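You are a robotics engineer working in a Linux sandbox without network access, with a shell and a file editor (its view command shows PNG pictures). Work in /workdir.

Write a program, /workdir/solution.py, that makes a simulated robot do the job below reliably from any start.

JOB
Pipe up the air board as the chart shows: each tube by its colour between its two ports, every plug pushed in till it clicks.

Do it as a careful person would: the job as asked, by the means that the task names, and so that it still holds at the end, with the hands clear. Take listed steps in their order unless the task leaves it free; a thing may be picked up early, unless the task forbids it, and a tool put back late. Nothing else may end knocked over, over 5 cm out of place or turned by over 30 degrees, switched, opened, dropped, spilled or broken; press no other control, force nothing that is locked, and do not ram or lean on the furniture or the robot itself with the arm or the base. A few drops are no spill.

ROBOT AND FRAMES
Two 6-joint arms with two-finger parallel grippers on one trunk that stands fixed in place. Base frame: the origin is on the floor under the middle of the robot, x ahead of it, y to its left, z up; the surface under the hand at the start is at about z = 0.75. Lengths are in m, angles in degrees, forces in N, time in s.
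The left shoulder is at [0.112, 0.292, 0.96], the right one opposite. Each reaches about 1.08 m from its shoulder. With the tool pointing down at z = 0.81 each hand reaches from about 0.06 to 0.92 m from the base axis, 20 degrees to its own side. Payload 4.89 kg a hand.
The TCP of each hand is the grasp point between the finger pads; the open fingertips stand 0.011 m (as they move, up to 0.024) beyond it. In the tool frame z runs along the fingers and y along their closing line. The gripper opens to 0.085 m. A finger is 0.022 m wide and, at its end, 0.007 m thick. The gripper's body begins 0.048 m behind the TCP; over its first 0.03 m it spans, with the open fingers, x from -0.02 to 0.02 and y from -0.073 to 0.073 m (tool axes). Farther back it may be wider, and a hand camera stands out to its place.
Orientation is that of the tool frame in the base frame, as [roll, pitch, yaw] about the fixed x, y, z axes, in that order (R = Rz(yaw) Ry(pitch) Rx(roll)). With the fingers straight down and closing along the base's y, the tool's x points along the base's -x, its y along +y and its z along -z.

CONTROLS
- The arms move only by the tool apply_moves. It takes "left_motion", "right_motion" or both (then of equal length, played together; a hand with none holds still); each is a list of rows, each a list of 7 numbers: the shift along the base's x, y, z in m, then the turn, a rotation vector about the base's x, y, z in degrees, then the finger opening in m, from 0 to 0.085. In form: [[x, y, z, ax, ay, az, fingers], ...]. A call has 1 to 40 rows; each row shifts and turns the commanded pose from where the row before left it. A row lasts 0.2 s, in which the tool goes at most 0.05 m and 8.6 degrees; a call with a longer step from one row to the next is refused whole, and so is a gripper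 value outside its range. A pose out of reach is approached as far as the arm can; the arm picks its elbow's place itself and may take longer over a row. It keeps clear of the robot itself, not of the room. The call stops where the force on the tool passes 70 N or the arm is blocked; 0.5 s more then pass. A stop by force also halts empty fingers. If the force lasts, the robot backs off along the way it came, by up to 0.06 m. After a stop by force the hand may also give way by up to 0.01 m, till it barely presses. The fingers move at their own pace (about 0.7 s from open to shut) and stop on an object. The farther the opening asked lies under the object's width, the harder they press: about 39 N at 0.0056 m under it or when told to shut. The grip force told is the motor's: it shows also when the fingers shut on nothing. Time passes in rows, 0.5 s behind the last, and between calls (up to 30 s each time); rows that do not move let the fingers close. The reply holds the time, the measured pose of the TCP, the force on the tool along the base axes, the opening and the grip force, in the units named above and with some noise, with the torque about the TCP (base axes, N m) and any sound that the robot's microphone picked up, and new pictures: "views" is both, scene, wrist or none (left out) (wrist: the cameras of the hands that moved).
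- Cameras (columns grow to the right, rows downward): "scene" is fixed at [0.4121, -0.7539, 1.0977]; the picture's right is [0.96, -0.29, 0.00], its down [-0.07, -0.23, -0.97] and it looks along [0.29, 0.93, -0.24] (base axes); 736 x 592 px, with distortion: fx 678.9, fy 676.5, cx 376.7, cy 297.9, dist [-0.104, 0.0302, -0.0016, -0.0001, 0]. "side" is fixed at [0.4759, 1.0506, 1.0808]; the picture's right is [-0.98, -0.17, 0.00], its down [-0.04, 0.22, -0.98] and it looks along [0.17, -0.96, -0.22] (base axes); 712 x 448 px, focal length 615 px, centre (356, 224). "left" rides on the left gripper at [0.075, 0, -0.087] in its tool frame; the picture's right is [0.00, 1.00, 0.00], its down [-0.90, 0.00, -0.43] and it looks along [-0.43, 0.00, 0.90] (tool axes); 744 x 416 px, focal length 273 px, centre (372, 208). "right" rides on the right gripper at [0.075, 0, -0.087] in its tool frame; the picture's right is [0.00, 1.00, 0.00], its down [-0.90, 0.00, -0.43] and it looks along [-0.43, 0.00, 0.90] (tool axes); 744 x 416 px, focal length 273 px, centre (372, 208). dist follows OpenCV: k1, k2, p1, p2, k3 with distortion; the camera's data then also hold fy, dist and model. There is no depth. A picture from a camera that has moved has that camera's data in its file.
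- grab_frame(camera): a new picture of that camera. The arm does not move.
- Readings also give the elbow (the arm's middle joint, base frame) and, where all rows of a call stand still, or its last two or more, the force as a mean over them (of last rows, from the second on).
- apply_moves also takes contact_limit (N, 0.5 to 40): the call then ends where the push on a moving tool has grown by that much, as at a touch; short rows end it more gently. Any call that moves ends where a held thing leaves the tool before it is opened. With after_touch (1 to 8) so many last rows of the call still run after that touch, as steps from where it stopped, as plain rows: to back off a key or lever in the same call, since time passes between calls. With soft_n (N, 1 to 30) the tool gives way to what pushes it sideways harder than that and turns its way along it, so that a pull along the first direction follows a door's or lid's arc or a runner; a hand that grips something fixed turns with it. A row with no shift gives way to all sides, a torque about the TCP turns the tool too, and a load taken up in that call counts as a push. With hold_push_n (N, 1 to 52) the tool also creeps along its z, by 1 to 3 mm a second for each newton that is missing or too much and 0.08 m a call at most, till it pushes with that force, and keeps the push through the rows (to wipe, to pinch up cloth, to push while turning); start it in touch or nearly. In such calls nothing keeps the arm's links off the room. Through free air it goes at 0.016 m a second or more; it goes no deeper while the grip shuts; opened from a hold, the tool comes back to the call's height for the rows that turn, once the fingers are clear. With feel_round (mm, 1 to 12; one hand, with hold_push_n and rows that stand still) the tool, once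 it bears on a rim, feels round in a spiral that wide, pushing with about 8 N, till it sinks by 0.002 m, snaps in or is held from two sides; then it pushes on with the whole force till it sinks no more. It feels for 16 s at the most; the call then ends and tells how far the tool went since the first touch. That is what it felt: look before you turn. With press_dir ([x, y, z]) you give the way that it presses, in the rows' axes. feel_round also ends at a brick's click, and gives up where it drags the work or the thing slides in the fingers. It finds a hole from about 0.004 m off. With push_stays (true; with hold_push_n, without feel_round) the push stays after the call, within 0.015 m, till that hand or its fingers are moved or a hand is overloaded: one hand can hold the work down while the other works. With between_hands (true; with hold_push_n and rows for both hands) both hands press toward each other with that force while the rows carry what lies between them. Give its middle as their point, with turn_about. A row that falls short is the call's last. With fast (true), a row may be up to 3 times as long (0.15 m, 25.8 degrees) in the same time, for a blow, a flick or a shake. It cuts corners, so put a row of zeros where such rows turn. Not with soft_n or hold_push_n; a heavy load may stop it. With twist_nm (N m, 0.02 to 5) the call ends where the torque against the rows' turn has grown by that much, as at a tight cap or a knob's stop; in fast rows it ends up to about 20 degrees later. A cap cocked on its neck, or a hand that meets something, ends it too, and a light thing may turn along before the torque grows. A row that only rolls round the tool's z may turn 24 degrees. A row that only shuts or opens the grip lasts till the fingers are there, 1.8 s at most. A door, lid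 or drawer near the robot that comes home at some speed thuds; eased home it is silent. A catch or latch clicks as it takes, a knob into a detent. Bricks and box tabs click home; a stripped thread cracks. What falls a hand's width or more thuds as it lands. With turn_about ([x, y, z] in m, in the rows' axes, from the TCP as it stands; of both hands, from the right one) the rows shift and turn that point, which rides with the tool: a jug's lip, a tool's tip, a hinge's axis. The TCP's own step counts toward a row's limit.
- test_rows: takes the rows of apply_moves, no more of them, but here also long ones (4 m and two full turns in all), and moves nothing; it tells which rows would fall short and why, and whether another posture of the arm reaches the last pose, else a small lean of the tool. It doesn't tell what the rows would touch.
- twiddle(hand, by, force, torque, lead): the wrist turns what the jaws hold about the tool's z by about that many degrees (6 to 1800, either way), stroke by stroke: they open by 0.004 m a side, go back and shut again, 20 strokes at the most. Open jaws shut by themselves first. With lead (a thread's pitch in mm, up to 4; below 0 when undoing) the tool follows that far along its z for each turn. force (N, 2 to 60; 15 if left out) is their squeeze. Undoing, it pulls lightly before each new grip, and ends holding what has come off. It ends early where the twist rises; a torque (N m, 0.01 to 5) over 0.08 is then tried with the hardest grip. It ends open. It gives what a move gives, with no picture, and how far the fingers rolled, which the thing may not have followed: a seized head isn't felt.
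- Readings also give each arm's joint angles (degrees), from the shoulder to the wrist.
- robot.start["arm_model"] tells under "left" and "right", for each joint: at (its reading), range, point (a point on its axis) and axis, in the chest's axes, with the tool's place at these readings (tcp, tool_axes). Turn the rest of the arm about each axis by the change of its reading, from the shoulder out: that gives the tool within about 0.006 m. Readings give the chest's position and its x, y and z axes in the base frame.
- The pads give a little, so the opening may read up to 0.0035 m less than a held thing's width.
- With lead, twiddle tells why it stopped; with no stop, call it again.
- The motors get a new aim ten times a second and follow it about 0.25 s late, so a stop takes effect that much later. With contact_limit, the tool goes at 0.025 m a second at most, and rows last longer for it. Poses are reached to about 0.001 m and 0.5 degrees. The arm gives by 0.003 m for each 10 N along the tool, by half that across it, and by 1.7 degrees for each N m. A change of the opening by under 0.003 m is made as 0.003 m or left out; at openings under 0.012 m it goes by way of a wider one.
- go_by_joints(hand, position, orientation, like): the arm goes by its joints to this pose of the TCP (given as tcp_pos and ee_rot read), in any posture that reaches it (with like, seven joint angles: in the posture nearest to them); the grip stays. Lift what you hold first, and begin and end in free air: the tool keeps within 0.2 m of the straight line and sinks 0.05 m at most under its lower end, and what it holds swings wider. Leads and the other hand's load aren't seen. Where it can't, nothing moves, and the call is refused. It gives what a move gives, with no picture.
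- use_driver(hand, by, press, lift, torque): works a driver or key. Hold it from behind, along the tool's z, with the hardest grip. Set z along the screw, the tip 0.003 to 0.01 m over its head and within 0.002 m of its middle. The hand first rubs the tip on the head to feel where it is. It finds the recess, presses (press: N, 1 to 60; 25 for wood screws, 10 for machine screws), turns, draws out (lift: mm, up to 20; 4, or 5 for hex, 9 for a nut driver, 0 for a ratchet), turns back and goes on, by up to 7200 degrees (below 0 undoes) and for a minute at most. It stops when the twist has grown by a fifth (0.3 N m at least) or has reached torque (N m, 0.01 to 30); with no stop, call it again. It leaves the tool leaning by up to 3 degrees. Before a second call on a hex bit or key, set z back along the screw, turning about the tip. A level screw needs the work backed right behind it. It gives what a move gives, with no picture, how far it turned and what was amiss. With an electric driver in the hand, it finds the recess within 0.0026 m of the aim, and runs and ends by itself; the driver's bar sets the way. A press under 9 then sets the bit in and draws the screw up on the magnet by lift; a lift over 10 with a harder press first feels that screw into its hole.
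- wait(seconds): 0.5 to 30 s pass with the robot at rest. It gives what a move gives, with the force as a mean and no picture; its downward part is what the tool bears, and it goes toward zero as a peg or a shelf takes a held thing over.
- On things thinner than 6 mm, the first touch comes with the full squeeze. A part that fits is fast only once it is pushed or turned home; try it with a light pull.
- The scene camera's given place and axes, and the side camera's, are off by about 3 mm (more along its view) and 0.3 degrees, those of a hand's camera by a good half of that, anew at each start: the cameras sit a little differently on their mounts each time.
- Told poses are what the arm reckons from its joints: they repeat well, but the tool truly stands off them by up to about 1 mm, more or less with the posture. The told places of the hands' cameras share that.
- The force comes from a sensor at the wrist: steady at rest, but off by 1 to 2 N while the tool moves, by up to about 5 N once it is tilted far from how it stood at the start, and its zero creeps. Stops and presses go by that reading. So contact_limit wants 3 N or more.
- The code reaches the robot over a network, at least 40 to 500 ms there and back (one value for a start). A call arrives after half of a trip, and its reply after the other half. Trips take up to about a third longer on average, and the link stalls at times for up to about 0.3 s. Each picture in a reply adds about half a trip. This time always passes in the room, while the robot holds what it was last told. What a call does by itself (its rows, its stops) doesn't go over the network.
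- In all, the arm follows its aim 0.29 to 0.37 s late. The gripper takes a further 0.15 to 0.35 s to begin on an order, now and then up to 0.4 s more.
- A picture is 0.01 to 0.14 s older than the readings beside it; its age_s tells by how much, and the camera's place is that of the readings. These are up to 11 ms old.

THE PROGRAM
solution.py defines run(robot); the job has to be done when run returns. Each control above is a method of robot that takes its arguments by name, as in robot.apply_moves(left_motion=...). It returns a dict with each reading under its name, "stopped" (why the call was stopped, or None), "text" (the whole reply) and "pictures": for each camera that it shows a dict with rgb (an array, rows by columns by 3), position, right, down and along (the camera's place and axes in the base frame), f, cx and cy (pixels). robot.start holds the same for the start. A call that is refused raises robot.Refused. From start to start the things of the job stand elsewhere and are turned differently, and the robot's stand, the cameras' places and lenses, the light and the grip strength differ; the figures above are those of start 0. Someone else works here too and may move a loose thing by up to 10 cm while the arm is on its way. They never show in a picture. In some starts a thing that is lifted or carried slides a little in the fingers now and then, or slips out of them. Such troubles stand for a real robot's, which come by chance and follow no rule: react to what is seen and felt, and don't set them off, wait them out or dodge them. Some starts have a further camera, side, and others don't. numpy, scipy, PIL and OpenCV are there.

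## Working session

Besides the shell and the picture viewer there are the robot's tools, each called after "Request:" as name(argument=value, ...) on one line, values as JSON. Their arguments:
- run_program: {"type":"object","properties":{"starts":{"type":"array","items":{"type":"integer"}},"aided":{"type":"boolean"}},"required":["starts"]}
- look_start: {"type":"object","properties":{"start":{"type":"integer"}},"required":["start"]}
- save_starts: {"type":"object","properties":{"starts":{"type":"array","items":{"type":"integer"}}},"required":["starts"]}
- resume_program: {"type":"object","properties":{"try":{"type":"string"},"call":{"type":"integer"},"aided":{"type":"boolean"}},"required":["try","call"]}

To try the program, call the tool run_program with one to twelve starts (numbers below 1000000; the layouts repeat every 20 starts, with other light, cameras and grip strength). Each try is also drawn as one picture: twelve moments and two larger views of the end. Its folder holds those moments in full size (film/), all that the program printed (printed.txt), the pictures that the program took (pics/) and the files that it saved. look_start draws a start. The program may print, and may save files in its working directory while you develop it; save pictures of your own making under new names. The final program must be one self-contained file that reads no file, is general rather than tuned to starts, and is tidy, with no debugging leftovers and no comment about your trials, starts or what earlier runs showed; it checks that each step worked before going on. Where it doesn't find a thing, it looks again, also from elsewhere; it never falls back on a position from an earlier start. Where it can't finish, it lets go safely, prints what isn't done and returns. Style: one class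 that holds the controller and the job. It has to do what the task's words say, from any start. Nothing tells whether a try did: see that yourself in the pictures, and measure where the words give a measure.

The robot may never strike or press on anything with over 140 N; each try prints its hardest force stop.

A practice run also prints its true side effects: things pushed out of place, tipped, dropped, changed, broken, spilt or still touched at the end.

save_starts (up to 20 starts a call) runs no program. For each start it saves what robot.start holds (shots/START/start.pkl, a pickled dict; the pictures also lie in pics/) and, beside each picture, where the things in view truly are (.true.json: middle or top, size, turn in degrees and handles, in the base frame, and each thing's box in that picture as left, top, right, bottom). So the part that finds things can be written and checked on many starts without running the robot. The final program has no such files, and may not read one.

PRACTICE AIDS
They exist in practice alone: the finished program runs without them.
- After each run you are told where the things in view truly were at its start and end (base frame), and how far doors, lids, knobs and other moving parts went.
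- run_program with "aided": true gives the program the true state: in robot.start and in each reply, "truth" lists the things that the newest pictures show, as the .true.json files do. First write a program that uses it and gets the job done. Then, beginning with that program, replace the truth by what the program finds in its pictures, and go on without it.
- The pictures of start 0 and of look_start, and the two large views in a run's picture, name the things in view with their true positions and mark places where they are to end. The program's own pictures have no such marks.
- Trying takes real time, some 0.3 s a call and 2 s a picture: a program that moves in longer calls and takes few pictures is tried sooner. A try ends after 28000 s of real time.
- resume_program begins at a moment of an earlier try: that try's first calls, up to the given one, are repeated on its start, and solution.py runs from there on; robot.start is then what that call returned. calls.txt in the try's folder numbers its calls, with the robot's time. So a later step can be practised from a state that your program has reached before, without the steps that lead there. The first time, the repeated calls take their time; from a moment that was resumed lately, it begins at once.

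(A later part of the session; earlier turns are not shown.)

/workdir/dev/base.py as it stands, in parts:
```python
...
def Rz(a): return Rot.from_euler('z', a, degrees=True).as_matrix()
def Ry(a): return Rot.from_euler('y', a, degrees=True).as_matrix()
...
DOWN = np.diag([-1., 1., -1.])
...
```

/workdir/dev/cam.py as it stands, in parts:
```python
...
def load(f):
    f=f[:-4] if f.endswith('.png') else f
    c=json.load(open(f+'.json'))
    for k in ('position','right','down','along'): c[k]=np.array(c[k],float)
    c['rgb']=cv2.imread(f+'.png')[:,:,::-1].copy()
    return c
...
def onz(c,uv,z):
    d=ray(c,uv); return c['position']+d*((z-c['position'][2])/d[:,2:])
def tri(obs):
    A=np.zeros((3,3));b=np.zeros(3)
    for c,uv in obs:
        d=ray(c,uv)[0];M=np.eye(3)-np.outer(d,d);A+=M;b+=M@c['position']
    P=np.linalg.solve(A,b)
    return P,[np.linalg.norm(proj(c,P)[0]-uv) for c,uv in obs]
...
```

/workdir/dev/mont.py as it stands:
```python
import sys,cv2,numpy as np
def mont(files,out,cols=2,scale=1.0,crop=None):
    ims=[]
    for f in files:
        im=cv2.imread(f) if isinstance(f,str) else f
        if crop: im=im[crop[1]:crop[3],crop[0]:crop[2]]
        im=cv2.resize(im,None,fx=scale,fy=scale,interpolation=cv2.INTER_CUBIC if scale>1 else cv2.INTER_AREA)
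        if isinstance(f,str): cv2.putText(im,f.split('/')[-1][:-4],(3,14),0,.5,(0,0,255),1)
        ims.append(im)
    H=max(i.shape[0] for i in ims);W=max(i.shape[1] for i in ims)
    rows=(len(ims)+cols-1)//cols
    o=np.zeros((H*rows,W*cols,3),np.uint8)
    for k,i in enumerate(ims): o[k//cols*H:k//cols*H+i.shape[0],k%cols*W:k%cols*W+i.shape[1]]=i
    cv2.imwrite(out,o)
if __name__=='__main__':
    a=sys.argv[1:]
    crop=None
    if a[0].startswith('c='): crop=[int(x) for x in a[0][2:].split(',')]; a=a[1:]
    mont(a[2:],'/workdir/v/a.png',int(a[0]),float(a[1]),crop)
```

```bash
cd /workdir; cat > dev/t3.py <<'EOF'
import sys; sys.path.insert(0,'dev')
from cam import *
from mont import mont
P='runs/002_start1/pics/'
C={k:load(P+f'{k:03d}_right') for k in (2,3,5,6,7,8,10,11,12,15)}
a=lambda x,y:np.array([x/1.2,y/1.2])
O=np.array([.625,.01,0])
for n,z,pts in [('valve',.801,[(1238,587),(1438,655)]),('T',.796,[(1127,605),(1189,729)]),('S',.811,[(1497,601),(1560,727)]),('blk',.794,[(1200,727),(1334,783)]),('blu',.794,[(1344,727),(1475,783)]),('mat',.7585,[(942,578),(1728,578)]),('plate',.763,[(1137,591),(1537,920)]),('green',.775,[(1738,640),(1735,885)])]:
    print(n,[(onz(C[11],a(x-893,y-499),z)[0]-O).round(3) for x,y in pts])
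for n,z,pts in [('EF',.8095,[(224,1106),(360,1168)]),('CD',.8095,[(536,1168),(670,1106)]),('bolt',.79,[(397,1122),(500,1122)]),('matfar',.7585,[(450,1190)]),('chartbottom',.752,[(272,1202),(616,1206)]),('wall',.75,[(230,1280)])]:
    print(n,[(onz(C[12],a(x,y-998),z)[0]-O).round(3) for x,y in pts])
# chart, bin, table edge from scene and side cameras
S=load('runs/002_start1/pics/000_scene'); 
S0=load('shots/0/pics/000_scene'); D0=load('shots/0/pics/000_side')
O0=np.array([.725,.11,0])
for n,u,v in [('chartTL',(538,201),(32,154)),('chartTR',(677,228),(166,135))]:
    p,e=tri([(S0,u),(D0,v)]); print(n,(p-O0).round(3),e)
print('table front', [(onz(S0,u,.75)[0]-O0).round(3) for u in [(129,263),(52,585)]], (onz(D0,(540,220),.75)[0]-O0).round(3))
for n,u,v in [('bin near-left top',(598,421),(335,186)),('bin near-left bottom',(596,497),(330,222))]:
    p,e=tri([(S0,u),(D0,v)]); print(n,(p-O0).round(3),e)
R=load('runs/003_start1/pics/009_right'); R2=load('runs/003_start1/pics/008_right')
mont([R['rgb'][:,:,::-1],R2['rgb'][:,:,::-1]],'v/a.png',1)
EOF
python3 dev/t3.py
```

```text
valve [array([-0.147, -0.073,  0.801]), array([-0.098,  0.073,  0.801])]
T [array([-0.136, -0.157,  0.796]), array([-0.044, -0.112,  0.796])]
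S [array([-0.133,  0.112,  0.811]), array([-0.044,  0.157,  0.811])]
blk [array([-0.045, -0.104,  0.794]), array([-0.003, -0.003,  0.794])]
blu [array([-0.045,  0.004,  0.794]), array([-0.003,  0.104,  0.794])]
mat [array([-0.175, -0.338,  0.758]), array([-0.176,  0.338,  0.758])]
plate [array([-0.162, -0.17 ,  0.763]), array([0.119, 0.171, 0.763])]
green [array([-0.117,  0.327,  0.775]), array([0.084, 0.327, 0.775])]
EF [array([ 0.052, -0.132,  0.81 ]), array([ 0.099, -0.062,  0.81 ])]
CD [array([0.099, 0.063, 0.81 ]), array([0.051, 0.132, 0.81 ])]
bolt [array([ 0.076, -0.034,  0.79 ]), array([0.075, 0.036, 0.79 ])]
matfar [array([0.172, 0.003, 0.758])]
chartbottom [array([ 0.197, -0.184,  0.752]), array([0.201, 0.181, 0.752])]
wall [array([ 0.368, -0.321,  0.75 ])]
chartTL [0.319 0.206 0.987] [np.float64(2.7500404427958904), np.float64(3.7240640531292133)]
chartTR [ 0.311 -0.16   0.986] [np.float64(2.709154729930701), np.float64(1.860012921595946)]
table front [array([-0.432,  1.102,  0.75 ]), array([-0.428, -0.356,  0.75 ])] [-0.444 -0.636  0.75 ]
bin near-left top [ 0.033 -0.403  0.858] [np.float64(3.8689706174083245), np.float64(1.5246857962120788)]
bin near-left bottom [ 0.044 -0.397  0.776] [np.float64(2.9823006207204066), np.float64(1.2345410334131977)]
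```

View /workdir/v/a.png

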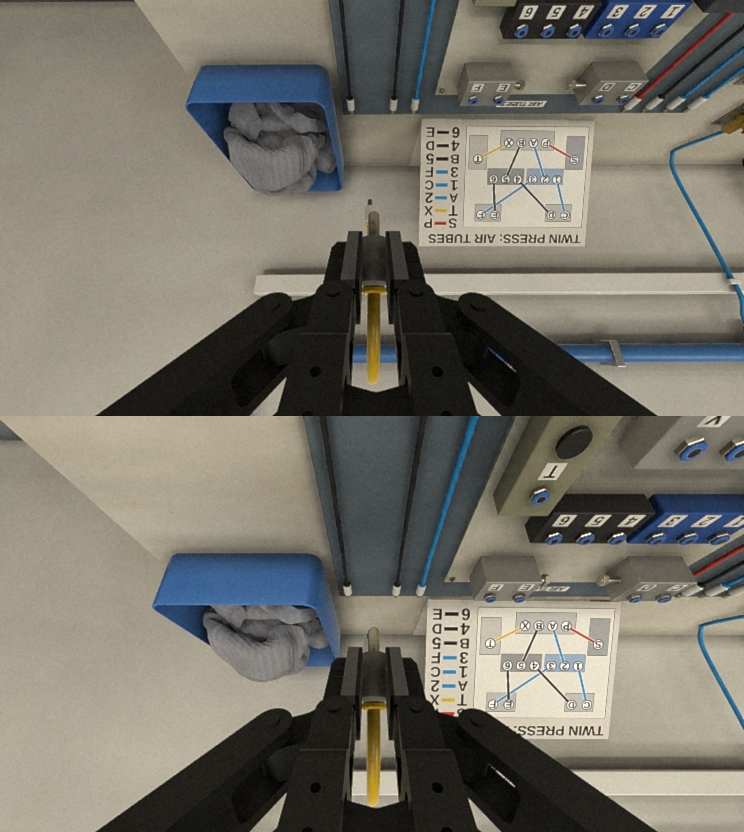

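```bash
cd /workdir
cat > dev/kin.py <<'EOF'
import numpy as np, pickle
from scipy.spatial.transform import Rotation as Rot
from base import *
S=pickle.load(open('/workdir/shots/1/start.pkl','rb'))
class Arm:
    def __init__(s,h,start=S):
        m=start['arm_model'][h]; k=[0,1,3,4,5,6]; c=np.array(start['chest position'])
        s.q0=np.array(m['at'])[k]; s.rng=np.array(m['range'])[k]; s.pt=np.array(m['point'])[k]+c; s.ax=np.array(m['axis'])[k]
        s.ax/=np.linalg.norm(s.ax,axis=1,keepdims=True)
        s.tcp=np.array(m['tcp'])+c; s.R=np.array(m['tool_axes']).T
    def fk(s,q):
        R=np.eye(3);t=np.zeros(3);P=[];A=[]
        for i in range(6):
            P.append(R@s.pt[i]+t);A.append(R@s.ax[i])
            Q=Rot.from_rotvec(s.ax[i]*np.radians(q[i]-s.q0[i])).as_matrix()
            t=t+R@(s.pt[i]-Q@s.pt[i]);R=R@Q
        return R@s.tcp+t,R@s.R,np.array(P),np.array(A)
    def ik(s,p,R,q):
        q=np.array(q,float)
        for _ in range(60):
            t,T,P,A=s.fk(q)
            e=np.r_[p-t,Rot.from_matrix(R@T.T).as_rotvec()]
            if np.abs(e).max()<1e-4: return q
            J=np.vstack([np.cross(A,t-P).T,A.T])
            d=np.linalg.solve(J.T@J+1e-4*np.eye(6),J.T@e)
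            q+=np.degrees(d)/max(1,np.abs(d).max()/.25)
        return None
    def caps(s,q):
        t,R,P,A=s.fk(q)
        w3=P[5]-0.1*R[:,2]; off=P[1]-P[0]
        return [(P[1],P[2]+off*.95,.06),(P[2]+off*.95,P[2],.06),(P[2],P[3],.045),(P[3],P[4],.045),(P[4],w3,.045),(w3,t-.09*R[:,2],.043),
          (t+R@[0,.055,-.068],t+R@[0,-.055,-.068],.014),(t+R@[0,.055,-.068],t+R@[0,.01,.015],.012),(t+R@[0,-.055,-.068],t+R@[0,-.01,.015],.012),(t+R@[.075,0,-.087],t+R@[.085,0,-.105],.024)]
def segd(a,b,c,d):
    u=np.linspace(0,1,15)[:,None]
    return np.linalg.norm((a+(b-a)*u)[:,None]-(c+(d-c)*u)[None],axis=2).min()
def gap(c1,c2): return min((segd(a,b,c,d)-r-s,i,j) for i,(a,b,r) in enumerate(c1) for j,(c,d,s) in enumerate(c2))
def lean(psi,tilt): return Rz(psi-180)@Ry(-tilt)@DOWN
EOF
cat > dev/t4.py <<'EOF'
import sys; sys.path.insert(0,'dev')
from kin import *
np.set_printoptions(precision=0,suppress=True,linewidth=200)
AR={h:Arm(h) for h in('left','right')}
def chk(name,h,p,psi,tilt):
    Q=[];low=9
    for cx,cy in [(.625,-.09),(.625,.06),(.725,.11),(.725,-.09),(.625,.11)]:
        a=AR[h]; P=np.array(p)+[cx,cy,0]
        q=a.ik(P+[0,0,.1],DOWN,a.q0)
        for f in (.25,.5,.75,1):
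            if q is not None: q=a.ik(P,lean(180+(psi-180)*f,tilt*f),q)
        if q is None: print(name,h,'unreach',cx,cy); continue
        Q.append(q); low=min(low,min(min(u[2],v[2])-r for u,v,r in a.caps(q)[2:5]))
    Q=np.array(Q); print(name,h,Q.min(0),Q.max(0),'low %.2f'%low)
for h,s in(('left',1),('right',-1)):
    chk('pick',h,(-.13,s*.203,.784),180,-45)
    chk('pick',h,(-.13,s*.323,.784),180,-45)
    chk('back',h,(-.33,s*.323,.98),180,0)
    chk('back',h,(-.33,s*.203,.98),180,0)
    chk('handA',h,(-.26,s*.09,.98),180-s*90,20)
    chk('handB',h,(-.26,s*.07,.82),180-s*90,20)
    chk('insp',h,(-.25,s*.06,.82),180-s*45,45)
    chk('insp2',h,(-.27,s*.06,.82),180-s*135,45)
    chk('far',h,(.085,s*.1,.84),180-s*90,45)
    chk('mid',h,(-.025,-s*.089,.82),180,30)
    chk('near',h,(-.13,s*.05,.83),180,45)
    chk('near',h,(-.13,-s*.05,.83),180,30)
print(AR['left'].rng.T)
EOF
python3 dev/t4.py
```

```text
pick left [-3. 36. 65. 74. 79. -2.] [15. 54. 98. 90. 92. 11.] low 0.91
pick left [-14.  35.  75.  78.  87. -10.] [  5.  49. 100.  92. 100.   3.] low 0.91
back left [-38. -44. 127.  96.  90. -38.] [ 12. -14. 140. 113.  90.  12.] low 1.18
back left [ -7. -39. 118. 100.  90.  -7.] [ 32.  -3. 139. 114.  90.  32.] low 1.18
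handA left [  0. -22. 110. 112.  70. -90.] [ 31.   9. 134. 131.  73. -58.] low 1.14
handB left [  3.   3. 117. 148.  70. -87.] [ 33.  26. 147. 159.  73. -55.] low 0.98
insp left [ -2.  31. 129. 210.  59. -37.] [ 39.  38. 165. 238.  86.  -4.] low 0.88
insp2 left [  -1.   15.  103.  104.   49. -145.] [  24.   34.  130.  124.   60. -119.] low 0.95
far left [  -8.   37.   68.  117.   45. -102.] [  9.  54.  97. 142.  46. -77.] low 0.95
mid left [ 26.  36.  65. 146. 103.  23.] [ 44.  57. 109. 171. 111.  40.] low 0.94
near left [ 18.  32. 106. 187. 103.  13.] [ 46.  42. 141. 215. 120.  36.] low 0.89
near left [ 27.  26.  87. 155. 103.  24.] [ 49.  45. 126. 178. 112.  45.] low 0.95
pick right [-1. 37. 63. 73. 78. -0.] [17. 55. 98. 89. 90. 12.] low 0.91
pick right [-12.  35.  73.  78.  85.  -9.] [  7.  49. 100.  91.  99.   5.] low 0.91
back right [-33. -44. 125.  96.  90. -33.] [ 16. -12. 140. 113.  90.  16.] low 1.18
back right [ -2. -36. 116. 102.  90.  -2.] [ 35.  -1. 138. 115.  90.  35.] low 1.18
handA right [  3. -20. 108. 115.  70. -87.] [ 33.  11. 133. 131.  73. -55.] low 1.14
handB right [  6.   5. 114. 149.  70. -84.] [ 35.  27. 146. 159.  74. -53.] low 0.98
insp right [  3.  31. 127. 208.  62. -33.] [ 41.  37. 162. 236.  87.  -3.] low 0.88
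insp2 right [   2.   16.  101.  105.   48. -143.] [  26.   35.  130.  125.   59. -116.] low 0.95
far right [ -7.  38.  66. 119.  45. -99.] [ 11.  55.  97. 143.  46. -75.] low 0.95
mid right [ 27.  37.  61. 143. 103.  24.] [ 46.  59. 107. 170. 111.  41.] low 0.94
near right [ 21.  32. 103. 184. 104.  15.] [ 47.  44. 139. 213. 121.  37.] low 0.89
near right [ 29.  27.  84. 153. 104.  25.] [ 50.  46. 124. 176. 112.  46.] low 0.95
[[-170.  -95.    2.  -66. -170. -175.]
 [ 170.  112.  164.  273.  170.  175.]]
```

```bash
cd /workdir
mkdir -p src; cat > src/a_head.py <<'EOF'
"""Pipes up the air board: every tube between the two ports that the chart gives for its colour."""
import cv2
import numpy as np
from scipy.ndimage import maximum_filter
from scipy.optimize import least_squares
from scipy.spatial.transform import Rotation

HANDS = ("left", "right")
OTHER = {"left": "right", "right": "left"}
SIDE = {"left": 1, "right": -1}
UP = np.array([0.0, 0.0, 1.0])

# The board's make, in its own frame: x away from the robot, y to the left, z up from the mat.
PORTS = {
    "P": (-0.115, 0.051, 0.0505), "A": (-0.115, 0.017, 0.0505),
    "B": (-0.115, -0.017, 0.0505), "X": (-0.115, -0.051, 0.0505),
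    "S": (-0.070, 0.135, 0.0605), "T": (-0.070, -0.135, 0.0455),
    "1": (-0.015, 0.089, 0.0435), "2": (-0.015, 0.055, 0.0435), "3": (-0.015, 0.021, 0.0435),
    "4": (-0.015, -0.021, 0.0435), "5": (-0.015, -0.055, 0.0435), "6": (-0.015, -0.089, 0.0435),
    "C": (0.085, 0.120, 0.0585), "D": (0.085, 0.080, 0.0585),
    "E": (0.085, -0.080, 0.0585), "F": (0.085, -0.120, 0.0585),
}
TABLE_Z = 0.75
MAT_THICKNESS = 0.0085


def unit(v):
    return v / np.linalg.norm(v, axis=-1, keepdims=True)


def turn(axis, degrees):
    """The rotation matrix for a turn about an axis."""
    return Rotation.from_rotvec(unit(np.asarray(axis, float)) * degrees, degrees=True).as_matrix()


def heading(degrees):
    return np.array([np.cos(np.radians(degrees)), np.sin(np.radians(degrees)), 0.0])


def leaning(azimuth, tilt):
    """Tool axes with the wrist tilted toward an azimuth; the hand's camera is on that side."""
    return turn(UP, azimuth - 180) @ turn((0, 1, 0), -tilt) @ np.diag([-1.0, 1.0, -1.0])


def project(view, points):
    """Pixels of base frame points (..., 3) in a picture."""
    local = (points - view["origin"]) @ view["axes"]
    depth = np.maximum(local[..., 2], 1e-3)
    x, y = local[..., 0] / depth, local[..., 1] / depth
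    if view.get("dist") is not None:
        k1, k2, p1, p2, k3 = view["dist"]
        r = np.minimum(x * x + y * y, 4.0)
        gain = 1 + r * (k1 + r * (k2 + r * k3))
        x, y = (x * gain + 2 * p1 * x * y + p2 * (r + 2 * x * x),
                y * gain + p1 * (r + 2 * y * y) + 2 * p2 * x * y)
    return np.stack([view["cx"] - 0.5 + view["f"] * x,
                     view["cy"] - 0.5 + view.get("fy", view["f"]) * y], -1)


def colours_at(view, points):
    """The picture's colours at a grid of base frame points (rows, columns, 3); black outside it."""
    pixels = project(view, points).astype(np.float32)
    return cv2.remap(view["image"], pixels[..., 0], pixels[..., 1], cv2.INTER_LINEAR)


def plane_grid(middle, first, second, half, step):
    """Points of a plane round a middle, rows along the first direction, columns along the second."""
    a, b = (np.arange(-round(h / step), round(h / step) + 1) * step for h in half)
    return middle + a[:, None, None] * first + b[None, :, None] * second


def peaks(score, floor, apart, most):
    """Rows and columns of the best local maxima."""
    found = np.argwhere((score == maximum_filter(score, apart)) & (score > floor))
    return found[np.argsort(-score[tuple(found.T)])][:most]


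class Trouble(Exception):
    """A step did not work."""


class AirBoardJob:
EOF
cat > src/b_motion.py <<'EOF'
    def __init__(self, robot):
        self.robot = robot
        self.now = dict(robot.start)
        self.aim = {hand: self.pose(hand) for hand in HANDS}
        self.jaws = {hand: min(self.now[f"{hand}_gripper_width"], 0.085) for hand in HANDS}
        self.mount = {hand: np.zeros(6) for hand in HANDS}
        self.origin, self.yaw, self.ports = None, 0.0, {}
        self.held = {}
        self.sounds = []

    # ------------------------------------------------------------------ arms

    def pose(self, hand):
        axes = Rotation.from_euler("xyz", self.now[f"{hand}_ee_rot"], degrees=True).as_matrix()
        return np.array(self.now[f"{hand}_tcp_pos"], float), axes

    def send(self, rows, **options):
        """Plays rows for one or both hands, and keeps the readings and the commanded poses."""
        motions = {f"{hand}_motion": [[float(v) for v in row] for row in part] for hand, part in rows.items()}
        reply = self.robot.apply_moves(**motions, **options)
        self.now.update(reply)
        self.sounds.append(str(reply.get("heard") or ""))
        for hand, part in rows.items():
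            place, axes = self.aim[hand]
            for row in part:
                place = place + row[:3]
                axes = Rotation.from_rotvec(row[3:6], degrees=True).as_matrix() @ axes
            loose = reply["stopped"] or "hold_push_n" in options or "soft_n" in options
            self.aim[hand] = self.pose(hand) if loose else (place, axes)
        return reply

    def rows_through(self, ways, step, swing):
        """Rows that lead the hands through their lists of poses, reaching each one together."""
        rows = {hand: [] for hand in ways}
        last = {hand: self.aim[hand] for hand in ways}
        for k in range(max(map(len, ways.values()))):
            legs = {}
            for hand, way in ways.items():
                place, axes = way[min(k, len(way) - 1)]
                spin = Rotation.from_matrix(axes @ last[hand][1].T).as_rotvec(degrees=True)
                legs[hand] = np.concatenate([place - last[hand][0], spin])
                last[hand] = (place, axes)
            count = max(max(np.linalg.norm(leg[:3]) / step, np.linalg.norm(leg[3:]) / swing) for leg in legs.values())
            count = max(1, int(np.ceil(count)))
            for hand, leg in legs.items():
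                rows[hand] += [np.append(leg / count, self.jaws[hand])] * count
        return rows

    def still(self, hand, count):
        return [np.append(np.zeros(6), self.jaws[hand])] * count

    def move(self, ways, step=0.048, swing=8.4, rest=0, look=False, **options):
        """Moves through the poses given for each hand; with look, returns the hands' views at the end."""
        rows = self.rows_through(ways, step, swing)
        rows = {hand: part + self.still(hand, max(rest, look)) for hand, part in rows.items()}
        count = len(next(iter(rows.values())))
        for first in range(0, count, 40):
            views = "wrist" if look and first + 40 >= count else "none"
            reply = self.send({hand: part[first:first + 40] for hand, part in rows.items()}, views=views, **options)
            if reply["stopped"]:
                if "contact_limit" in options:
                    return reply
                raise Trouble(f"a move was stopped: {reply['stopped']}")
        for hand in ways:
            if "contact_limit" not in options and np.linalg.norm(self.pose(hand)[0] - self.aim[hand][0]) > 0.01:
                self.aim[hand] = self.pose(hand)
                raise Trouble(f"the {hand} hand fell short of its aim")
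        if look:
            return {hand: self.view(hand, reply["pictures"].get(hand)) for hand in ways}
        return reply

    def grip(self, opening, *hands):
        self.jaws.update({hand: opening for hand in hands})
        self.send({hand: self.still(hand, 1) for hand in hands})

    # --------------------------------------------------------------- cameras

    def view(self, camera, picture=None):
        """A picture (a new one unless given) with its camera's corrected place and axes."""
        if picture is None:
            picture = self.robot.grab_frame(camera=camera)["pictures"][camera]
        axes = np.stack([picture["right"], picture["down"], picture["along"]], 1).astype(float)
        view = dict(picture, camera=camera, told_axes=axes, image=np.asarray(picture["rgb"], np.float32))
        return self.mounted(view, self.mount.get(camera, np.zeros(6)))

    @staticmethod
    def mounted(view, mount):
        axes = view["told_axes"]
        return dict(view, origin=view["position"] + axes @ mount[:3],
                    axes=axes @ Rotation.from_rotvec(mount[3:]).as_matrix())

EOF
cat > src/c_board.py <<'EOF'
    # ------------------------------------------------------------- the board

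    def at(self, x, y, z):
        """A point of the board's frame in the base frame."""
        return self.origin + turn(UP, self.yaw) @ (x, y, z)

    def on_board(self, points):
        return (points - self.origin) @ turn(UP, self.yaw)

    def lean(self, azimuth, tilt):
        return leaning(azimuth + self.yaw, tilt)

    @staticmethod
    def collar_match(view, grid, step):
        """How much each point of a level grid looks like the middle of a port's blue collar."""
        colours = colours_at(view, grid)
        blueness = colours[..., 2] - colours[..., 0]
        ring = np.arange(-round(0.0056 / step), round(0.0056 / step) + 1) * step
        radius = np.hypot(ring[:, None], ring[None, :])
        inside = radius < 0.0056
        pattern = np.clip((radius - 0.0037) / max(step, 0.0008) + 0.5, 0, 1)
        pattern = (pattern - pattern[inside].mean()) * inside
        mean = inside.astype(np.float32) / inside.sum()
        spread = cv2.filter2D(blueness ** 2, -1, mean) - cv2.filter2D(blueness, -1, mean) ** 2
        match = cv2.filter2D(blueness, -1, (pattern / np.sqrt((pattern ** 2).sum() * inside.sum())).astype(np.float32))
        return match / np.sqrt(np.maximum(spread, 0) + 16)

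    def spot_board(self, view):
        """The board's origin and yaw from the pattern of its ports, with the number that agree."""
        step, model = 0.001, np.array(list(PORTS.values()))
        floor = TABLE_Z + MAT_THICKNESS
        middle = np.array([*view["origin"][:2], floor + model[:, 2].mean()]) + 0.15 * view["axes"][:, 2] * (1, 1, 0)
        grid = plane_grid(middle, heading(0), heading(90), (0.3, 0.45), step)
        rays = grid[tuple(peaks(self.collar_match(view, grid, step), 0.3, 13, 60).T)] - view["origin"]
        if len(rays) < 6:
            return 0, None, None
        reach = (floor + model[None, :, 2] - view["origin"][2]) / rays[:, None, 2]
        seen = view["origin"] + rays[:, None] * reach[..., None]
        best = (0, None, None)
        for yaw in np.arange(-30.0, 30.5, 1.0):
            votes = (seen - model @ turn(UP, yaw).T).reshape(-1, 3)
            tree = cKDTree(votes)
            near = max(tree.query_ball_point(votes, 0.004), key=len)
            origin = votes[near].mean(0)
            count = len(near) - np.linalg.norm(votes[near] - origin, axis=1).mean() / 0.004
            if count > best[0]:
                best = (count, origin, yaw)
        return best

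    def find_board(self):
        found = [self.spot_board(self.view(hand, self.now["pictures"].get(hand))) for hand in HANDS]
        places = [(0.62, 0.12), (0.72, 0.12), (0.52, 0.12), (0.62, 0.32), (0.62, 0.14)]
        for x, y in places:
            if max(count for count, _, _ in found) > 7:
                break
            views = self.move({hand: [(np.array([x, SIDE[hand] * y, 1.04]), leaning(180, -15))] for hand in HANDS},
                              look=True)
            found += [self.spot_board(view) for view in views.values()]
        count, self.origin, self.yaw = max(found, key=lambda result: result[0])
        if count <= 7:
            raise Trouble("the air board was not found")
        self.ports = {name: self.at(*place) for name, place in PORTS.items()}

    def port_pixel(self, view, place):
        """Where the port near a place shows in a picture, or None if it is not plain to see."""
        step = 0.00025
        grid = plane_grid(place, heading(0), heading(90), (0.012, 0.012), step)
        match = self.collar_match(view, grid, step)[23:-23, 23:-23]
        i, j = np.unravel_index(match.argmax(), match.shape)
        if match[i, j] < 0.72 or min(i, j) == 0 or max(i, j) == len(match) - 1:
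            return None
        shift = [0.5 * (a - c) / (a - 2 * b + c) for a, b, c in (match[i - 1:i + 2, j], match[i, j - 1:j + 2])]
        return project(view, grid[i + 23, j + 23] + np.array([*shift, 0]) * step)

    def measure_board(self, views):
        """Fits the board's pose, each port's place and the cameras' mounts to all the views."""
        model = np.array(list(PORTS.values()))
        sightings = []
        for view in views:
            pixels = {k: self.port_pixel(view, place) for k, place in enumerate(self.ports.values())}
            pixels = {k: pixel for k, pixel in pixels.items() if pixel is not None}
            if len(pixels) >= 4:
                sightings.append((view, list(pixels), np.array(list(pixels.values()))))

        def unpack(x):
            mounts = dict(zip(HANDS, x[:12].reshape(2, 6)))
            origin, yaw = self.origin + x[12:15], self.yaw + np.degrees(x[15])
            return mounts, origin, yaw, origin + (model + x[16:64].reshape(-1, 3)) @ turn(UP, yaw).T

        def misfit(x):
            mounts, _, _, ports = unpack(x)
            sways = x[64:].reshape(-1, 3)
            parts = [(project(self.mounted(view, mounts[view["camera"]]), ports[which] + sway) - pixels).ravel() / 0.15
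                     for (view, which, pixels), sway in zip(sightings, sways)]
            return np.concatenate(parts + [x[:12] / np.tile([0.0015] * 3 + [0.003] * 3, 2),
                                           x[16:64] / 0.0003, x[64:] / 0.0002])

        if any(sum(view["camera"] == hand for view, _, _ in sightings) < 2 for hand in HANDS):
            return False
        fit = least_squares(misfit, np.zeros(64 + 3 * len(sightings)), loss="soft_l1", x_scale=1e-3, max_nfev=12)
        self.mount, self.origin, self.yaw, ports = unpack(fit.x)
        self.ports = dict(zip(PORTS, ports))
        return np.median(np.abs(fit.fun)) < 2

    def survey(self):
        """Looks at the ports with both hands from several sides."""
        self.find_board()
        for rise in (0.0, 0.04, 0.08):
            views = []
            for x, y, z, azimuth, tilt in ((0.02, 0.13, 0.20, 180, -20), (-0.03, 0.13, 0.14, 95, 10),
                                           (-0.13, 0.12, 0.15, 160, 25)):
                ways = {hand: [(self.at(x, SIDE[hand] * y, z + rise), self.lean(180 + SIDE[hand] * (azimuth - 180), tilt))]
                        for hand in HANDS}
                views += self.move(ways, rest=2, look=True).values()
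            if self.measure_board(views):
                return
        raise Trouble("the ports could not be measured")

EOF
sed -i 's/^from scipy.spatial.transform import Rotation/from scipy.spatial import cKDTree\nfrom scipy.spatial.transform import Rotation/' src/a_head.py
cat > dev/build.sh <<'EOF'
#!/bin/bash
# usage: build.sh tail.py  -> solution.py ; also lib.py (no tail)
cd /workdir; cat src/[a-y]_*.py > dev/lib.py; cat dev/lib.py "$@" > solution.py; python3 -c "import ast;ast.parse(open('solution.py').read())"; wc -l solution.py
EOF
chmod +x dev/build.sh; cat src/[a-y]_*.py > dev/lib.py
cat > dev/t5.py <<'EOF'
import sys,pickle,json,time; sys.path.insert(0,'dev')
from lib import *
class R: pass
for i in range(20):
    r=R(); r.start=pickle.load(open(f'shots/{i}/start.pkl','rb'))
    J=AirBoardJob(r)
    c=json.load(open(f'shots/{i}/pics/000_right.true.json'))['things'][0]['centre']; O=np.array([c[0],c[1]-.203,.7585])
    t=time.time(); out=[]
    for h in HANDS:
        n,o,y=J.spot_board(J.view(h,r.start['pictures'][h])); out.append(f"{n:.1f} {None if o is None else ((o-O)*1000).round(0)[:2]} {y}")
    print(i,out,round(time.time()-t,2))
EOF
python3 dev/t5.py
```

```text
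0 ['8.9 [-4. -1.] 0.0', '12.8 [ 0. -2.] 0.0'] 0.34
1 ['13.9 [2. 3.] 0.0', '11.9 [-2. -0.] 0.0'] 0.3
2 ['11.8 [-0.  1.] 0.0', '9.7 [-2.  4.] 0.0'] 0.27
3 ['14.7 [-2.  6.] 0.0', '14.6 [1. 2.] 0.0'] 0.28
4 ['5.8 [ 2. -2.] 0.0', '15.7 [1. 2.] 0.0'] 0.27
5 ['14.8 [ 4. -2.] 0.0', '15.8 [0. 2.] 0.0'] 0.28
6 ['9.8 [ 0. -2.] 0.0', '11.7 [1. 3.] 0.0'] 0.27
7 ['15.7 [ 3. -2.] 0.0', '9.9 [1. 3.] 0.0'] 0.27
8 ['13.9 [1. 0.] 0.0', '10.7 [-1.  2.] 0.0'] 0.31
9 ['15.7 [-1. -2.] 0.0', '15.7 [3. 2.] 0.0'] 0.29
10 ['11.8 [ 0. -2.] 0.0', '11.9 [3. 0.] 0.0'] 0.27
11 ['12.8 [1. 3.] 0.0', '11.8 [-2.  1.] 0.0'] 0.28
12 ['15.8 [-0. -4.] 0.0', '15.6 [2. 3.] 0.0'] 0.29
13 ['7.8 [3. 0.] 0.0', '11.8 [-1.  1.] 0.0'] 0.27
14 ['13.8 [-1. -3.] 0.0', '14.8 [2. 2.] 0.0'] 0.28
15 ['11.8 [-0. -5.] 0.0', '15.9 [ 0. -5.] 0.0'] 0.28
16 ['7.9 [-0.  1.] 0.0', '15.8 [0. 2.] 0.0'] 0.27
17 ['5.9 [-3. -7.] -1.0', '13.8 [2. 0.] 0.0'] 0.29
18 ['13.8 [ 4. -3.] 0.0', '11.8 [4. 2.] 0.0'] 0.29
19 ['9.8 [-4.  3.] 0.0', '10.7 [2. 4.] 0.0'] 0.28
```

```bash
cd /workdir; cat > dev/dbg.py <<'EOF'

import pickle, time as _time
class Spy:
    """dev only: logs calls and keeps truth"""
    def __init__(s, robot): s._r=robot; s.start=robot.start; s.Refused=robot.Refused; s.log=[]; s.truth=robot.start.get('truth'); s.t=robot.start.get('time',0)
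    def __getattr__(s, n):
        f=getattr(s._r,n)
        def g(**kw):
            r=f(**kw)
            if 'truth' in r: s.truth=r['truth']
            s.t=r.get('time',s.t)
            s.log.append((n,kw,{k:v for k,v in r.items() if k!='text'} if n!='test_rows' else r))
            return r
        return g
    def save(s, job=None):
        pickle.dump(dict(log=s.log, job={k:v for k,v in vars(job).items() if k not in('robot','now')} if job else None), open('log.pkl','wb'))
def plugs_truth(spy, colour):
    return [t for t in spy.truth or [] if t['name']==colour+' tube plug']
np.set_printoptions(precision=4, suppress=True, linewidth=200)
EOF
cat > dev/e5.py <<'EOF'
def run(robot):
    spy=Spy(robot); J=AirBoardJob(spy)
    try:
        J.survey(); print(spy.t, J.origin, J.yaw, {h:(m[:3]*1000).round(1).tolist()+np.degrees(m[3:]).round(2).tolist() for h,m in J.mount.items()})
        A='left' if J.origin[1]<0.035 else 'right'; B=OTHER[A]; s=SIDE[A]; col='blue' if s>0 else 'yellow'
        tr=lambda: [((np.array(t['centre'])-J.origin).round(3).tolist(),t['tilt'],t['yaw']) for t in plugs_truth(spy,col) if t['centre'][2]>.77]
        R=J.lean(180,-45); g=np.array([-.0066,0,.0191]); C=J.at(-.1395+.002,s*.283,.0065)
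        tcp=C-R@g
        J.jaws[A]=.024; J.jaws[B]=.04
        J.move({A:[(tcp+[0,0,.1],R),(tcp+[0,0,.03],R)],B:[(J.at(-.26,-s*.2,.2),J.lean(180+s*90,10))]},look=True)
        J.move({A:[(tcp+[0,0,.005],R)]})
        r=J.move({A:[(tcp-[0,0,.006],R)]},step=.003,contact_limit=4)
        print('touch',J.pose(A)[0]-tcp,r['stopped'],r[A+'_wrist_force'])
        J.move({A:[(J.pose(A)[0]+[0,0,.0015],R)]})
        J.grip(0,A); print(spy.t,J.now[A+'_gripper_width'],J.now[A+'_grasp_force'])
        R2=J.lean(180-s*90,20)
        J.move({A:[(tcp+[0,0,.03],R),(J.at(-.2,s*.283,.18),J.lean(180,-15)),(J.at(-.29,s*.283,.22),J.lean(180,10)),(J.at(-.28,s*.2,.22),J.lean(180-s*45,20)),(J.at(-.26,s*.09,.22),R2)]},look=True)
        print(spy.t,tr())
        for az in (-35,35,0):
            RB=J.lean(180+s*90+az,20)
            P=J.at(-.26,-s*.07,.08)
            J.move({B:[(P-RB@[0,0,.075],RB)]},look=True); print(spy.t,tr())
        P=np.array(min(plugs_truth(spy,col),key=lambda t:np.linalg.norm(t['centre']-P))['centre'])+[0,0,.0065]
        RB=J.lean(180+s*90,15)
        J.move({B:[(P-RB@[0,0,.06],RB),(P-RB@[0,0,.0175],RB)]},look=True); print(spy.t,tr())
        J.grip(0,B); print(spy.t,J.now[B+'_gripper_width'],J.now[B+'_grasp_force'],tr())
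        J.move({A:[(J.at(-.24,s*.07,.13),J.lean(180-s*55,45))],B:[(J.at(-.24,-s*.06,.13),J.lean(180+s*55,30))]},look=True); print(spy.t,tr())
        J.view('scene')
    finally: spy.save(J)
EOF
dev/build.sh dev/dbg.py dev/e5.py
```

```text
340 solution.py
```

Request:
run_program(starts=[0,5,9,13], aided=true)

```text
start 0: the program ran to its end; ended at 37 s after 16 calls; force stops 0; side effects: air yellow a is still touched; air yellow b is still touched; picture: runs/006_start0/film.png
truly, at the start (base frame, m): red air tube middle [0.725, 0.313, 0.763]; red tube plug middle [0.579, 0.313, 0.765], turned -90.0 degrees; red tube plug middle [0.871, 0.313, 0.765], turned -90.0 degrees; yellow air tube middle [0.725, -0.173, 0.763]; yellow tube plug middle [0.579, -0.173, 0.765], turned -90.0 degrees; yellow tube plug middle [0.871, -0.173, 0.765], turned -90.0 degrees; blue air tube middle [0.725, -0.093, 0.763]; blue tube plug middle [0.579, -0.093, 0.765], turned -90.0 degrees; blue tube plug middle [0.871, -0.093, 0.765], turned -90.0 degrees; blue air tube middle [0.725, 0.393, 0.763]; blue tube plug middle [0.579, 0.393, 0.765], turned -90.0 degrees; blue tube plug middle [0.871, 0.393, 0.765], turned -90.0 degrees; blue air tube middle [0.725, 0.433, 0.763]; blue tube plug middle [0.579, 0.433, 0.765], turned -90.0 degrees; blue tube plug middle [0.871, 0.433, 0.765], turned -90.0 degrees; black air tube middle [0.725, -0.133, 0.763]
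truly, at the end (base frame, m): red air tube middle [0.725, 0.313, 0.763]; red tube plug middle [0.579, 0.313, 0.765], turned -90.0 degrees; red tube plug middle [0.871, 0.313, 0.765], turned -90.0 degrees; yellow air tube middle [0.494, 0.11, 0.946]; yellow tube plug middle [0.495, 0.056, 0.873], turned -13.0 degrees; yellow tube plug middle [0.489, 0.162, 0.868], turned 59.0 degrees; blue air tube middle [0.725, -0.093, 0.763]; blue tube plug middle [0.579, -0.093, 0.765], turned -90.0 degrees; blue tube plug middle [0.871, -0.093, 0.765], turned -90.0 degrees; blue air tube middle [0.725, 0.393, 0.763]; blue tube plug middle [0.579, 0.393, 0.765], turned -90.0 degrees; blue tube plug middle [0.871, 0.393, 0.765], turned -90.0 degrees; blue air tube middle [0.725, 0.433, 0.763]; blue tube plug middle [0.579, 0.433, 0.765], turned -90.0 degrees; blue tube plug middle [0.871, 0.433, 0.765], turned -90.0 degrees; black air tube middle [0.725, -0.133, 0.763]
9.5 [0.7238 0.1096 0.7591] 0.019973509928127152 {'left': [-0.1, 1.3, 0.9, -0.11, 0.06, -0.13], 'right': [1.6, 0.0, 2.4, 0.06, 0.14, -0.08]}
touch [ 0.0005  0.0003 -0.0006] stopped in row 4 (right hand): the force on the tool changed by as much as was asked; the commanded pose now lies on the row's line, as far along as the tool got [-1.1, 0.4, 0.9]
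18.6 0.0117 38.7
23.6 [([-0.26, -0.079, 0.197], 25, 20.0), ([-0.277, 0.095, 0.078], 18, 29.0)]
25.7 [([-0.26, -0.08, 0.197], 25, 20.0), ([-0.266, 0.087, 0.072], 15, 24.0)]
28.6 [([-0.26, -0.08, 0.197], 25, 20.0), ([-0.265, 0.087, 0.071], 14, 24.0)]
30.7 [([-0.26, -0.08, 0.197], 25, 20.0), ([-0.265, 0.087, 0.071], 14, 24.0)]
32.1 [([-0.261, -0.08, 0.197], 25, 20.0), ([-0.265, 0.087, 0.071], 14, 24.0)]
33.9 0.012 38.8 [([-0.26, -0.08, 0.197], 25, 20.0), ([-0.266, 0.087, 0.071], 14, 23.0)]
36.1 [([-0.229, -0.054, 0.114], 0, -13.0), ([-0.235, 0.051, 0.109], 0, 59.0)]

start 5: the program ran to its end; ended at 33 s after 16 calls; force stops 0; side effects: air blue a is still touched; air blue b is still touched; picture: runs/006_start5/film.png
truly, at the start (base frame, m): red air tube middle [0.625, 0.113, 0.763]; red tube plug middle [0.479, 0.113, 0.765], turned -90.0 degrees; red tube plug middle [0.771, 0.113, 0.765], turned -90.0 degrees; yellow air tube middle [0.625, -0.373, 0.763]; yellow tube plug middle [0.479, -0.373, 0.765], turned -90.0 degrees; yellow tube plug middle [0.771, -0.373, 0.765], turned -90.0 degrees; blue air tube middle [0.625, -0.293, 0.763]; blue tube plug middle [0.479, -0.293, 0.765], turned -90.0 degrees; blue tube plug middle [0.771, -0.293, 0.765], turned -90.0 degrees; blue air tube middle [0.625, 0.193, 0.763]; blue tube plug middle [0.479, 0.193, 0.765], turned -90.0 degrees; blue tube plug middle [0.771, 0.193, 0.765], turned -90.0 degrees; blue air tube middle [0.625, 0.233, 0.763]; blue tube plug middle [0.479, 0.233, 0.765], turned -90.0 degrees; blue tube plug middle [0.771, 0.233, 0.765], turned -90.0 degrees; black air tube middle [0.625, -0.333, 0.763]
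truly, at the end (base frame, m): red air tube middle [0.625, 0.113, 0.763]; red tube plug middle [0.48, 0.113, 0.765], turned -90.0 degrees; red tube plug middle [0.77, 0.113, 0.765], turned -90.0 degrees; yellow air tube middle [0.625, -0.373, 0.763]; yellow tube plug middle [0.48, -0.373, 0.765], turned -90.0 degrees; yellow tube plug middle [0.77, -0.373, 0.765], turned -90.0 degrees; blue air tube middle [0.625, -0.293, 0.763]; blue tube plug middle [0.48, -0.293, 0.765], turned -90.0 degrees; blue tube plug middle [0.77, -0.293, 0.765], turned -90.0 degrees; blue air tube middle [0.397, -0.091, 0.945]; blue tube plug middle [0.396, -0.036, 0.872], turned -122.0 degrees; blue tube plug middle [0.392, -0.141, 0.868], turned 169.0 degrees; blue air tube middle [0.625, 0.233, 0.763]; blue tube plug middle [0.48, 0.233, 0.765], turned -90.0 degrees; blue tube plug middle [0.77, 0.233, 0.765], turned -90.0 degrees; black air tube middle [0.625, -0.333, 0.763]
8.3 [ 0.6256 -0.0897  0.7594] 0.03953051041807608 {'left': [0.7, -0.7, -1.0, 0.05, -0.02, 0.09], 'right': [-0.9, -0.3, 1.7, 0.04, 0.0, 0.0]}
touch [ 0.0007 -0.0003 -0.001 ] stopped in row 4 (left hand): the force on the tool changed by as much as was asked; the commanded pose now lies on the row's line, as far along as the tool got [0.9, -0.2, 3.2]
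16.6 0.0117 29.5
21.5 [([-0.261, 0.08, 0.196], 28, -159.0), ([-0.374, -0.066, 0.085], 27, 151.0)]
23.4 [([-0.261, 0.08, 0.196], 28, -159.0), ([-0.23, -0.107, 0.084], 24, -146.0)]
26.1 [([-0.262, 0.08, 0.196], 28, -159.0), ([-0.251, -0.085, 0.065], 14, -155.0)]
28.1 [([-0.261, 0.08, 0.196], 28, -159.0), ([-0.254, -0.084, 0.064], 14, -156.0)]
29.4 [([-0.261, 0.08, 0.196], 28, -159.0), ([-0.254, -0.084, 0.064], 14, -156.0)]
30.9 0.012 30.0 [([-0.261, 0.08, 0.196], 28, -159.0), ([-0.253, -0.084, 0.064], 14, -157.0)]
33.0 [([-0.23, 0.054, 0.113], 3, -122.0), ([-0.234, -0.051, 0.109], 1, 169.0)]

start 9: the program ran to its end; ended at 42 s after 16 calls; force stops 0; side effects: air yellow a is still touched; air yellow b is still touched; picture: runs/006_start9/film.png
truly, at the start (base frame, m): red air tube middle [0.625, 0.263, 0.763]; red tube plug middle [0.479, 0.263, 0.765], turned -90.0 degrees; red tube plug middle [0.771, 0.263, 0.765], turned -90.0 degrees; yellow air tube middle [0.625, -0.223, 0.763]; yellow tube plug middle [0.479, -0.223, 0.765], turned -90.0 degrees; yellow tube plug middle [0.771, -0.223, 0.765], turned -90.0 degrees; blue air tube middle [0.625, -0.143, 0.763]; blue tube plug middle [0.479, -0.143, 0.765], turned -90.0 degrees; blue tube plug middle [0.771, -0.143, 0.765], turned -90.0 degrees; blue air tube middle [0.625, 0.343, 0.763]; blue tube plug middle [0.479, 0.343, 0.765], turned -90.0 degrees; blue tube plug middle [0.771, 0.343, 0.765], turned -90.0 degrees; blue air tube middle [0.625, 0.383, 0.763]; blue tube plug middle [0.479, 0.383, 0.765], turned -90.0 degrees; blue tube plug middle [0.771, 0.383, 0.765], turned -90.0 degrees; black air tube middle [0.625, -0.183, 0.763]
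truly, at the end (base frame, m): red air tube middle [0.625, 0.263, 0.763]; red tube plug middle [0.479, 0.263, 0.765], turned -90.0 degrees; red tube plug middle [0.771, 0.263, 0.765], turned -90.0 degrees; yellow air tube middle [0.396, 0.061, 0.946]; yellow tube plug middle [0.397, 0.006, 0.873], turned -13.0 degrees; yellow tube plug middle [0.392, 0.111, 0.868], turned 57.0 degrees; blue air tube middle [0.625, -0.143, 0.763]; blue tube plug middle [0.479, -0.143, 0.765], turned -90.0 degrees; blue tube plug middle [0.771, -0.143, 0.765], turned -90.0 degrees; blue air tube middle [0.625, 0.343, 0.763]; blue tube plug middle [0.479, 0.343, 0.765], turned -90.0 degrees; blue tube plug middle [0.771, 0.343, 0.765], turned -90.0 degrees; blue air tube middle [0.625, 0.383, 0.763]; blue tube plug middle [0.479, 0.383, 0.765], turned -90.0 degrees; blue tube plug middle [0.771, 0.383, 0.765], turned -90.0 degrees; black air tube middle [0.625, -0.183, 0.763]
10.1 [0.6258 0.0605 0.7604] -0.05412922024492071 {'left': [-0.1, 0.9, 2.6, -0.15, 0.05, 0.04], 'right': [-0.3, -0.6, -1.0, 0.14, -0.05, -0.06]}
touch [ 0.0001 -0.0008 -0.0012] stopped in row 4 (right hand): the force on the tool changed by as much as was asked; the commanded pose now lies on the row's line, as far along as the tool got [0.1, 0.9, 1.5]
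21.0 0.0117 40.5
26.2 [([-0.26, -0.079, 0.196], 25, 20.0), ([-0.281, 0.1, 0.08], 20, 31.0)]
28.8 [([-0.26, -0.079, 0.196], 25, 20.0), ([-0.265, 0.087, 0.07], 14, 24.0)]
32.1 [([-0.26, -0.079, 0.196], 25, 20.0), ([-0.263, 0.087, 0.069], 14, 22.0)]
34.6 [([-0.26, -0.079, 0.196], 25, 20.0), ([-0.263, 0.087, 0.069], 14, 22.0)]
36.5 [([-0.26, -0.079, 0.196], 25, 20.0), ([-0.263, 0.087, 0.069], 14, 22.0)]
38.6 0.0117 40.4 [([-0.26, -0.079, 0.196], 25, 20.0), ([-0.264, 0.086, 0.069], 14, 22.0)]
41.0 [([-0.229, -0.054, 0.113], 1, -13.0), ([-0.234, 0.051, 0.108], 1, 57.0)]

start 13: the program ran to its end; ended at 34 s after 16 calls; force stops 0; side effects: air blue a is still touched; air blue b is still touched; picture: runs/006_start13/film.png
truly, at the start (base frame, m): red air tube middle [0.675, 0.163, 0.763]; red tube plug middle [0.529, 0.163, 0.765], turned -90.0 degrees; red tube plug middle [0.821, 0.163, 0.765], turned -90.0 degrees; yellow air tube middle [0.675, -0.323, 0.763]; yellow tube plug middle [0.529, -0.323, 0.765], turned -90.0 degrees; yellow tube plug middle [0.821, -0.323, 0.765], turned -90.0 degrees; blue air tube middle [0.675, -0.243, 0.763]; blue tube plug middle [0.529, -0.243, 0.765], turned -90.0 degrees; blue tube plug middle [0.821, -0.243, 0.765], turned -90.0 degrees; blue air tube middle [0.675, 0.243, 0.763]; blue tube plug middle [0.529, 0.243, 0.765], turned -90.0 degrees; blue tube plug middle [0.821, 0.243, 0.765], turned -90.0 degrees; blue air tube middle [0.675, 0.283, 0.763]; blue tube plug middle [0.529, 0.283, 0.765], turned -90.0 degrees; blue tube plug middle [0.821, 0.283, 0.765], turned -90.0 degrees; black air tube middle [0.675, -0.283, 0.763]
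truly, at the end (base frame, m): red air tube middle [0.675, 0.163, 0.763]; red tube plug middle [0.53, 0.163, 0.765], turned -90.0 degrees; red tube plug middle [0.82, 0.163, 0.765], turned -90.0 degrees; yellow air tube middle [0.675, -0.323, 0.763]; yellow tube plug middle [0.53, -0.323, 0.765], turned -90.0 degrees; yellow tube plug middle [0.82, -0.323, 0.765], turned -90.0 degrees; blue air tube middle [0.675, -0.243, 0.763]; blue tube plug middle [0.53, -0.243, 0.765], turned -90.0 degrees; blue tube plug middle [0.82, -0.243, 0.765], turned -90.0 degrees; blue air tube middle [0.446, -0.04, 0.945]; blue tube plug middle [0.446, 0.015, 0.871], turned -122.0 degrees; blue tube plug middle [0.442, -0.091, 0.868], turned 169.0 degrees; blue air tube middle [0.675, 0.283, 0.763]; blue tube plug middle [0.53, 0.283, 0.765], turned -90.0 degrees; blue tube plug middle [0.82, 0.283, 0.765], turned -90.0 degrees; black air tube middle [0.675, -0.283, 0.763]
9.0 [ 0.6749 -0.0398  0.7595] 0.0013036850261652644 {'left': [-1.1, -1.2, -1.0, 0.03, 0.0, -0.03], 'right': [0.8, 0.6, 1.2, 0.02, -0.02, 0.06]}
touch [ 0.0013 -0.0004 -0.0003] stopped in row 4 (left hand): the force on the tool changed by as much as was asked; the commanded pose now lies on the row's line, as far along as the tool got [0.3, 0.3, 0.1]
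17.5 0.0115 44.1
22.4 [([-0.261, 0.08, 0.195], 26, -159.0), ([-0.369, -0.04, 0.07], 20, 145.0)]
24.4 [([-0.261, 0.08, 0.195], 26, -159.0), ([-0.23, -0.105, 0.085], 23, -146.0)]
27.2 [([-0.261, 0.08, 0.195], 26, -159.0), ([-0.249, -0.085, 0.067], 15, -154.0)]
29.2 [([-0.261, 0.08, 0.195], 26, -159.0), ([-0.254, -0.083, 0.066], 14, -156.0)]
30.5 [([-0.261, 0.08, 0.195], 26, -159.0), ([-0.254, -0.083, 0.066], 14, -156.0)]
32.1 0.012 44.1 [([-0.261, 0.08, 0.195], 26, -159.0), ([-0.253, -0.083, 0.065], 14, -157.0)]
34.2 [([-0.229, 0.055, 0.112], 1, -122.0), ([-0.233, -0.051, 0.109], 2, 169.0)]
```

```bash
cd /workdir; ls runs; ls -la --time-style=full-iso runs/*/printed.txt | tail -4
```

```text
002_start1
003_start1
004_start1
005_start1
006_start0
006_start13
006_start5
006_start9
-rw-r--r-- 1 agent agent  921 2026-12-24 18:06:10.982196683 +0000 runs/006_start0/printed.txt
-rw-r--r-- 1 agent agent  949 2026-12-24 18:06:11.482196701 +0000 runs/006_start13/printed.txt
-rw-r--r-- 1 agent agent  948 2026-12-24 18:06:12.470196737 +0000 runs/006_start5/printed.txt
-rw-r--r-- 1 agent agent  925 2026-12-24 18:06:14.958196828 +0000 runs/006_start9/printed.txt
```

```bash
cd /workdir; ls runs/006_start0/pics/*.png | xargs -n1 basename | tr '\n' ' '; echo; ls runs/006_start5/pics/*.png | xargs -n1 basename | tr '\n' ' '; python3 - <<'EOF'
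import sys,glob; sys.path.insert(0,'dev')
from mont import mont
f=[]
for s,h in((0,'left'),(5,'right'),(9,'left')):
    g=sorted(glob.glob(f'runs/006_start{s}/pics/*_{h}.png')); f+=g[-5:-3]+g[-2:]
mont(f,'v/a.png',4,1.0,(200,90,544,330))
EOF
```

```text
000_left.png 000_right.png 000_scene.png 000_side.png 001_left.png 001_right.png 002_left.png 002_right.png 004_left.png 004_right.png 005_left.png 005_right.png 012_right.png 013_left.png 015_left.png 016_left.png 017_left.png 020_left.png 020_right.png 021_scene.png 
000_left.png 000_right.png 000_scene.png 000_side.png 001_left.png 001_right.png 002_left.png 002_right.png 004_left.png 004_right.png 005_left.png 005_right.png 011_left.png 013_right.png 014_right.png 015_right.png 017_right.png 019_left.png 019_right.png 020_scene.png 
```

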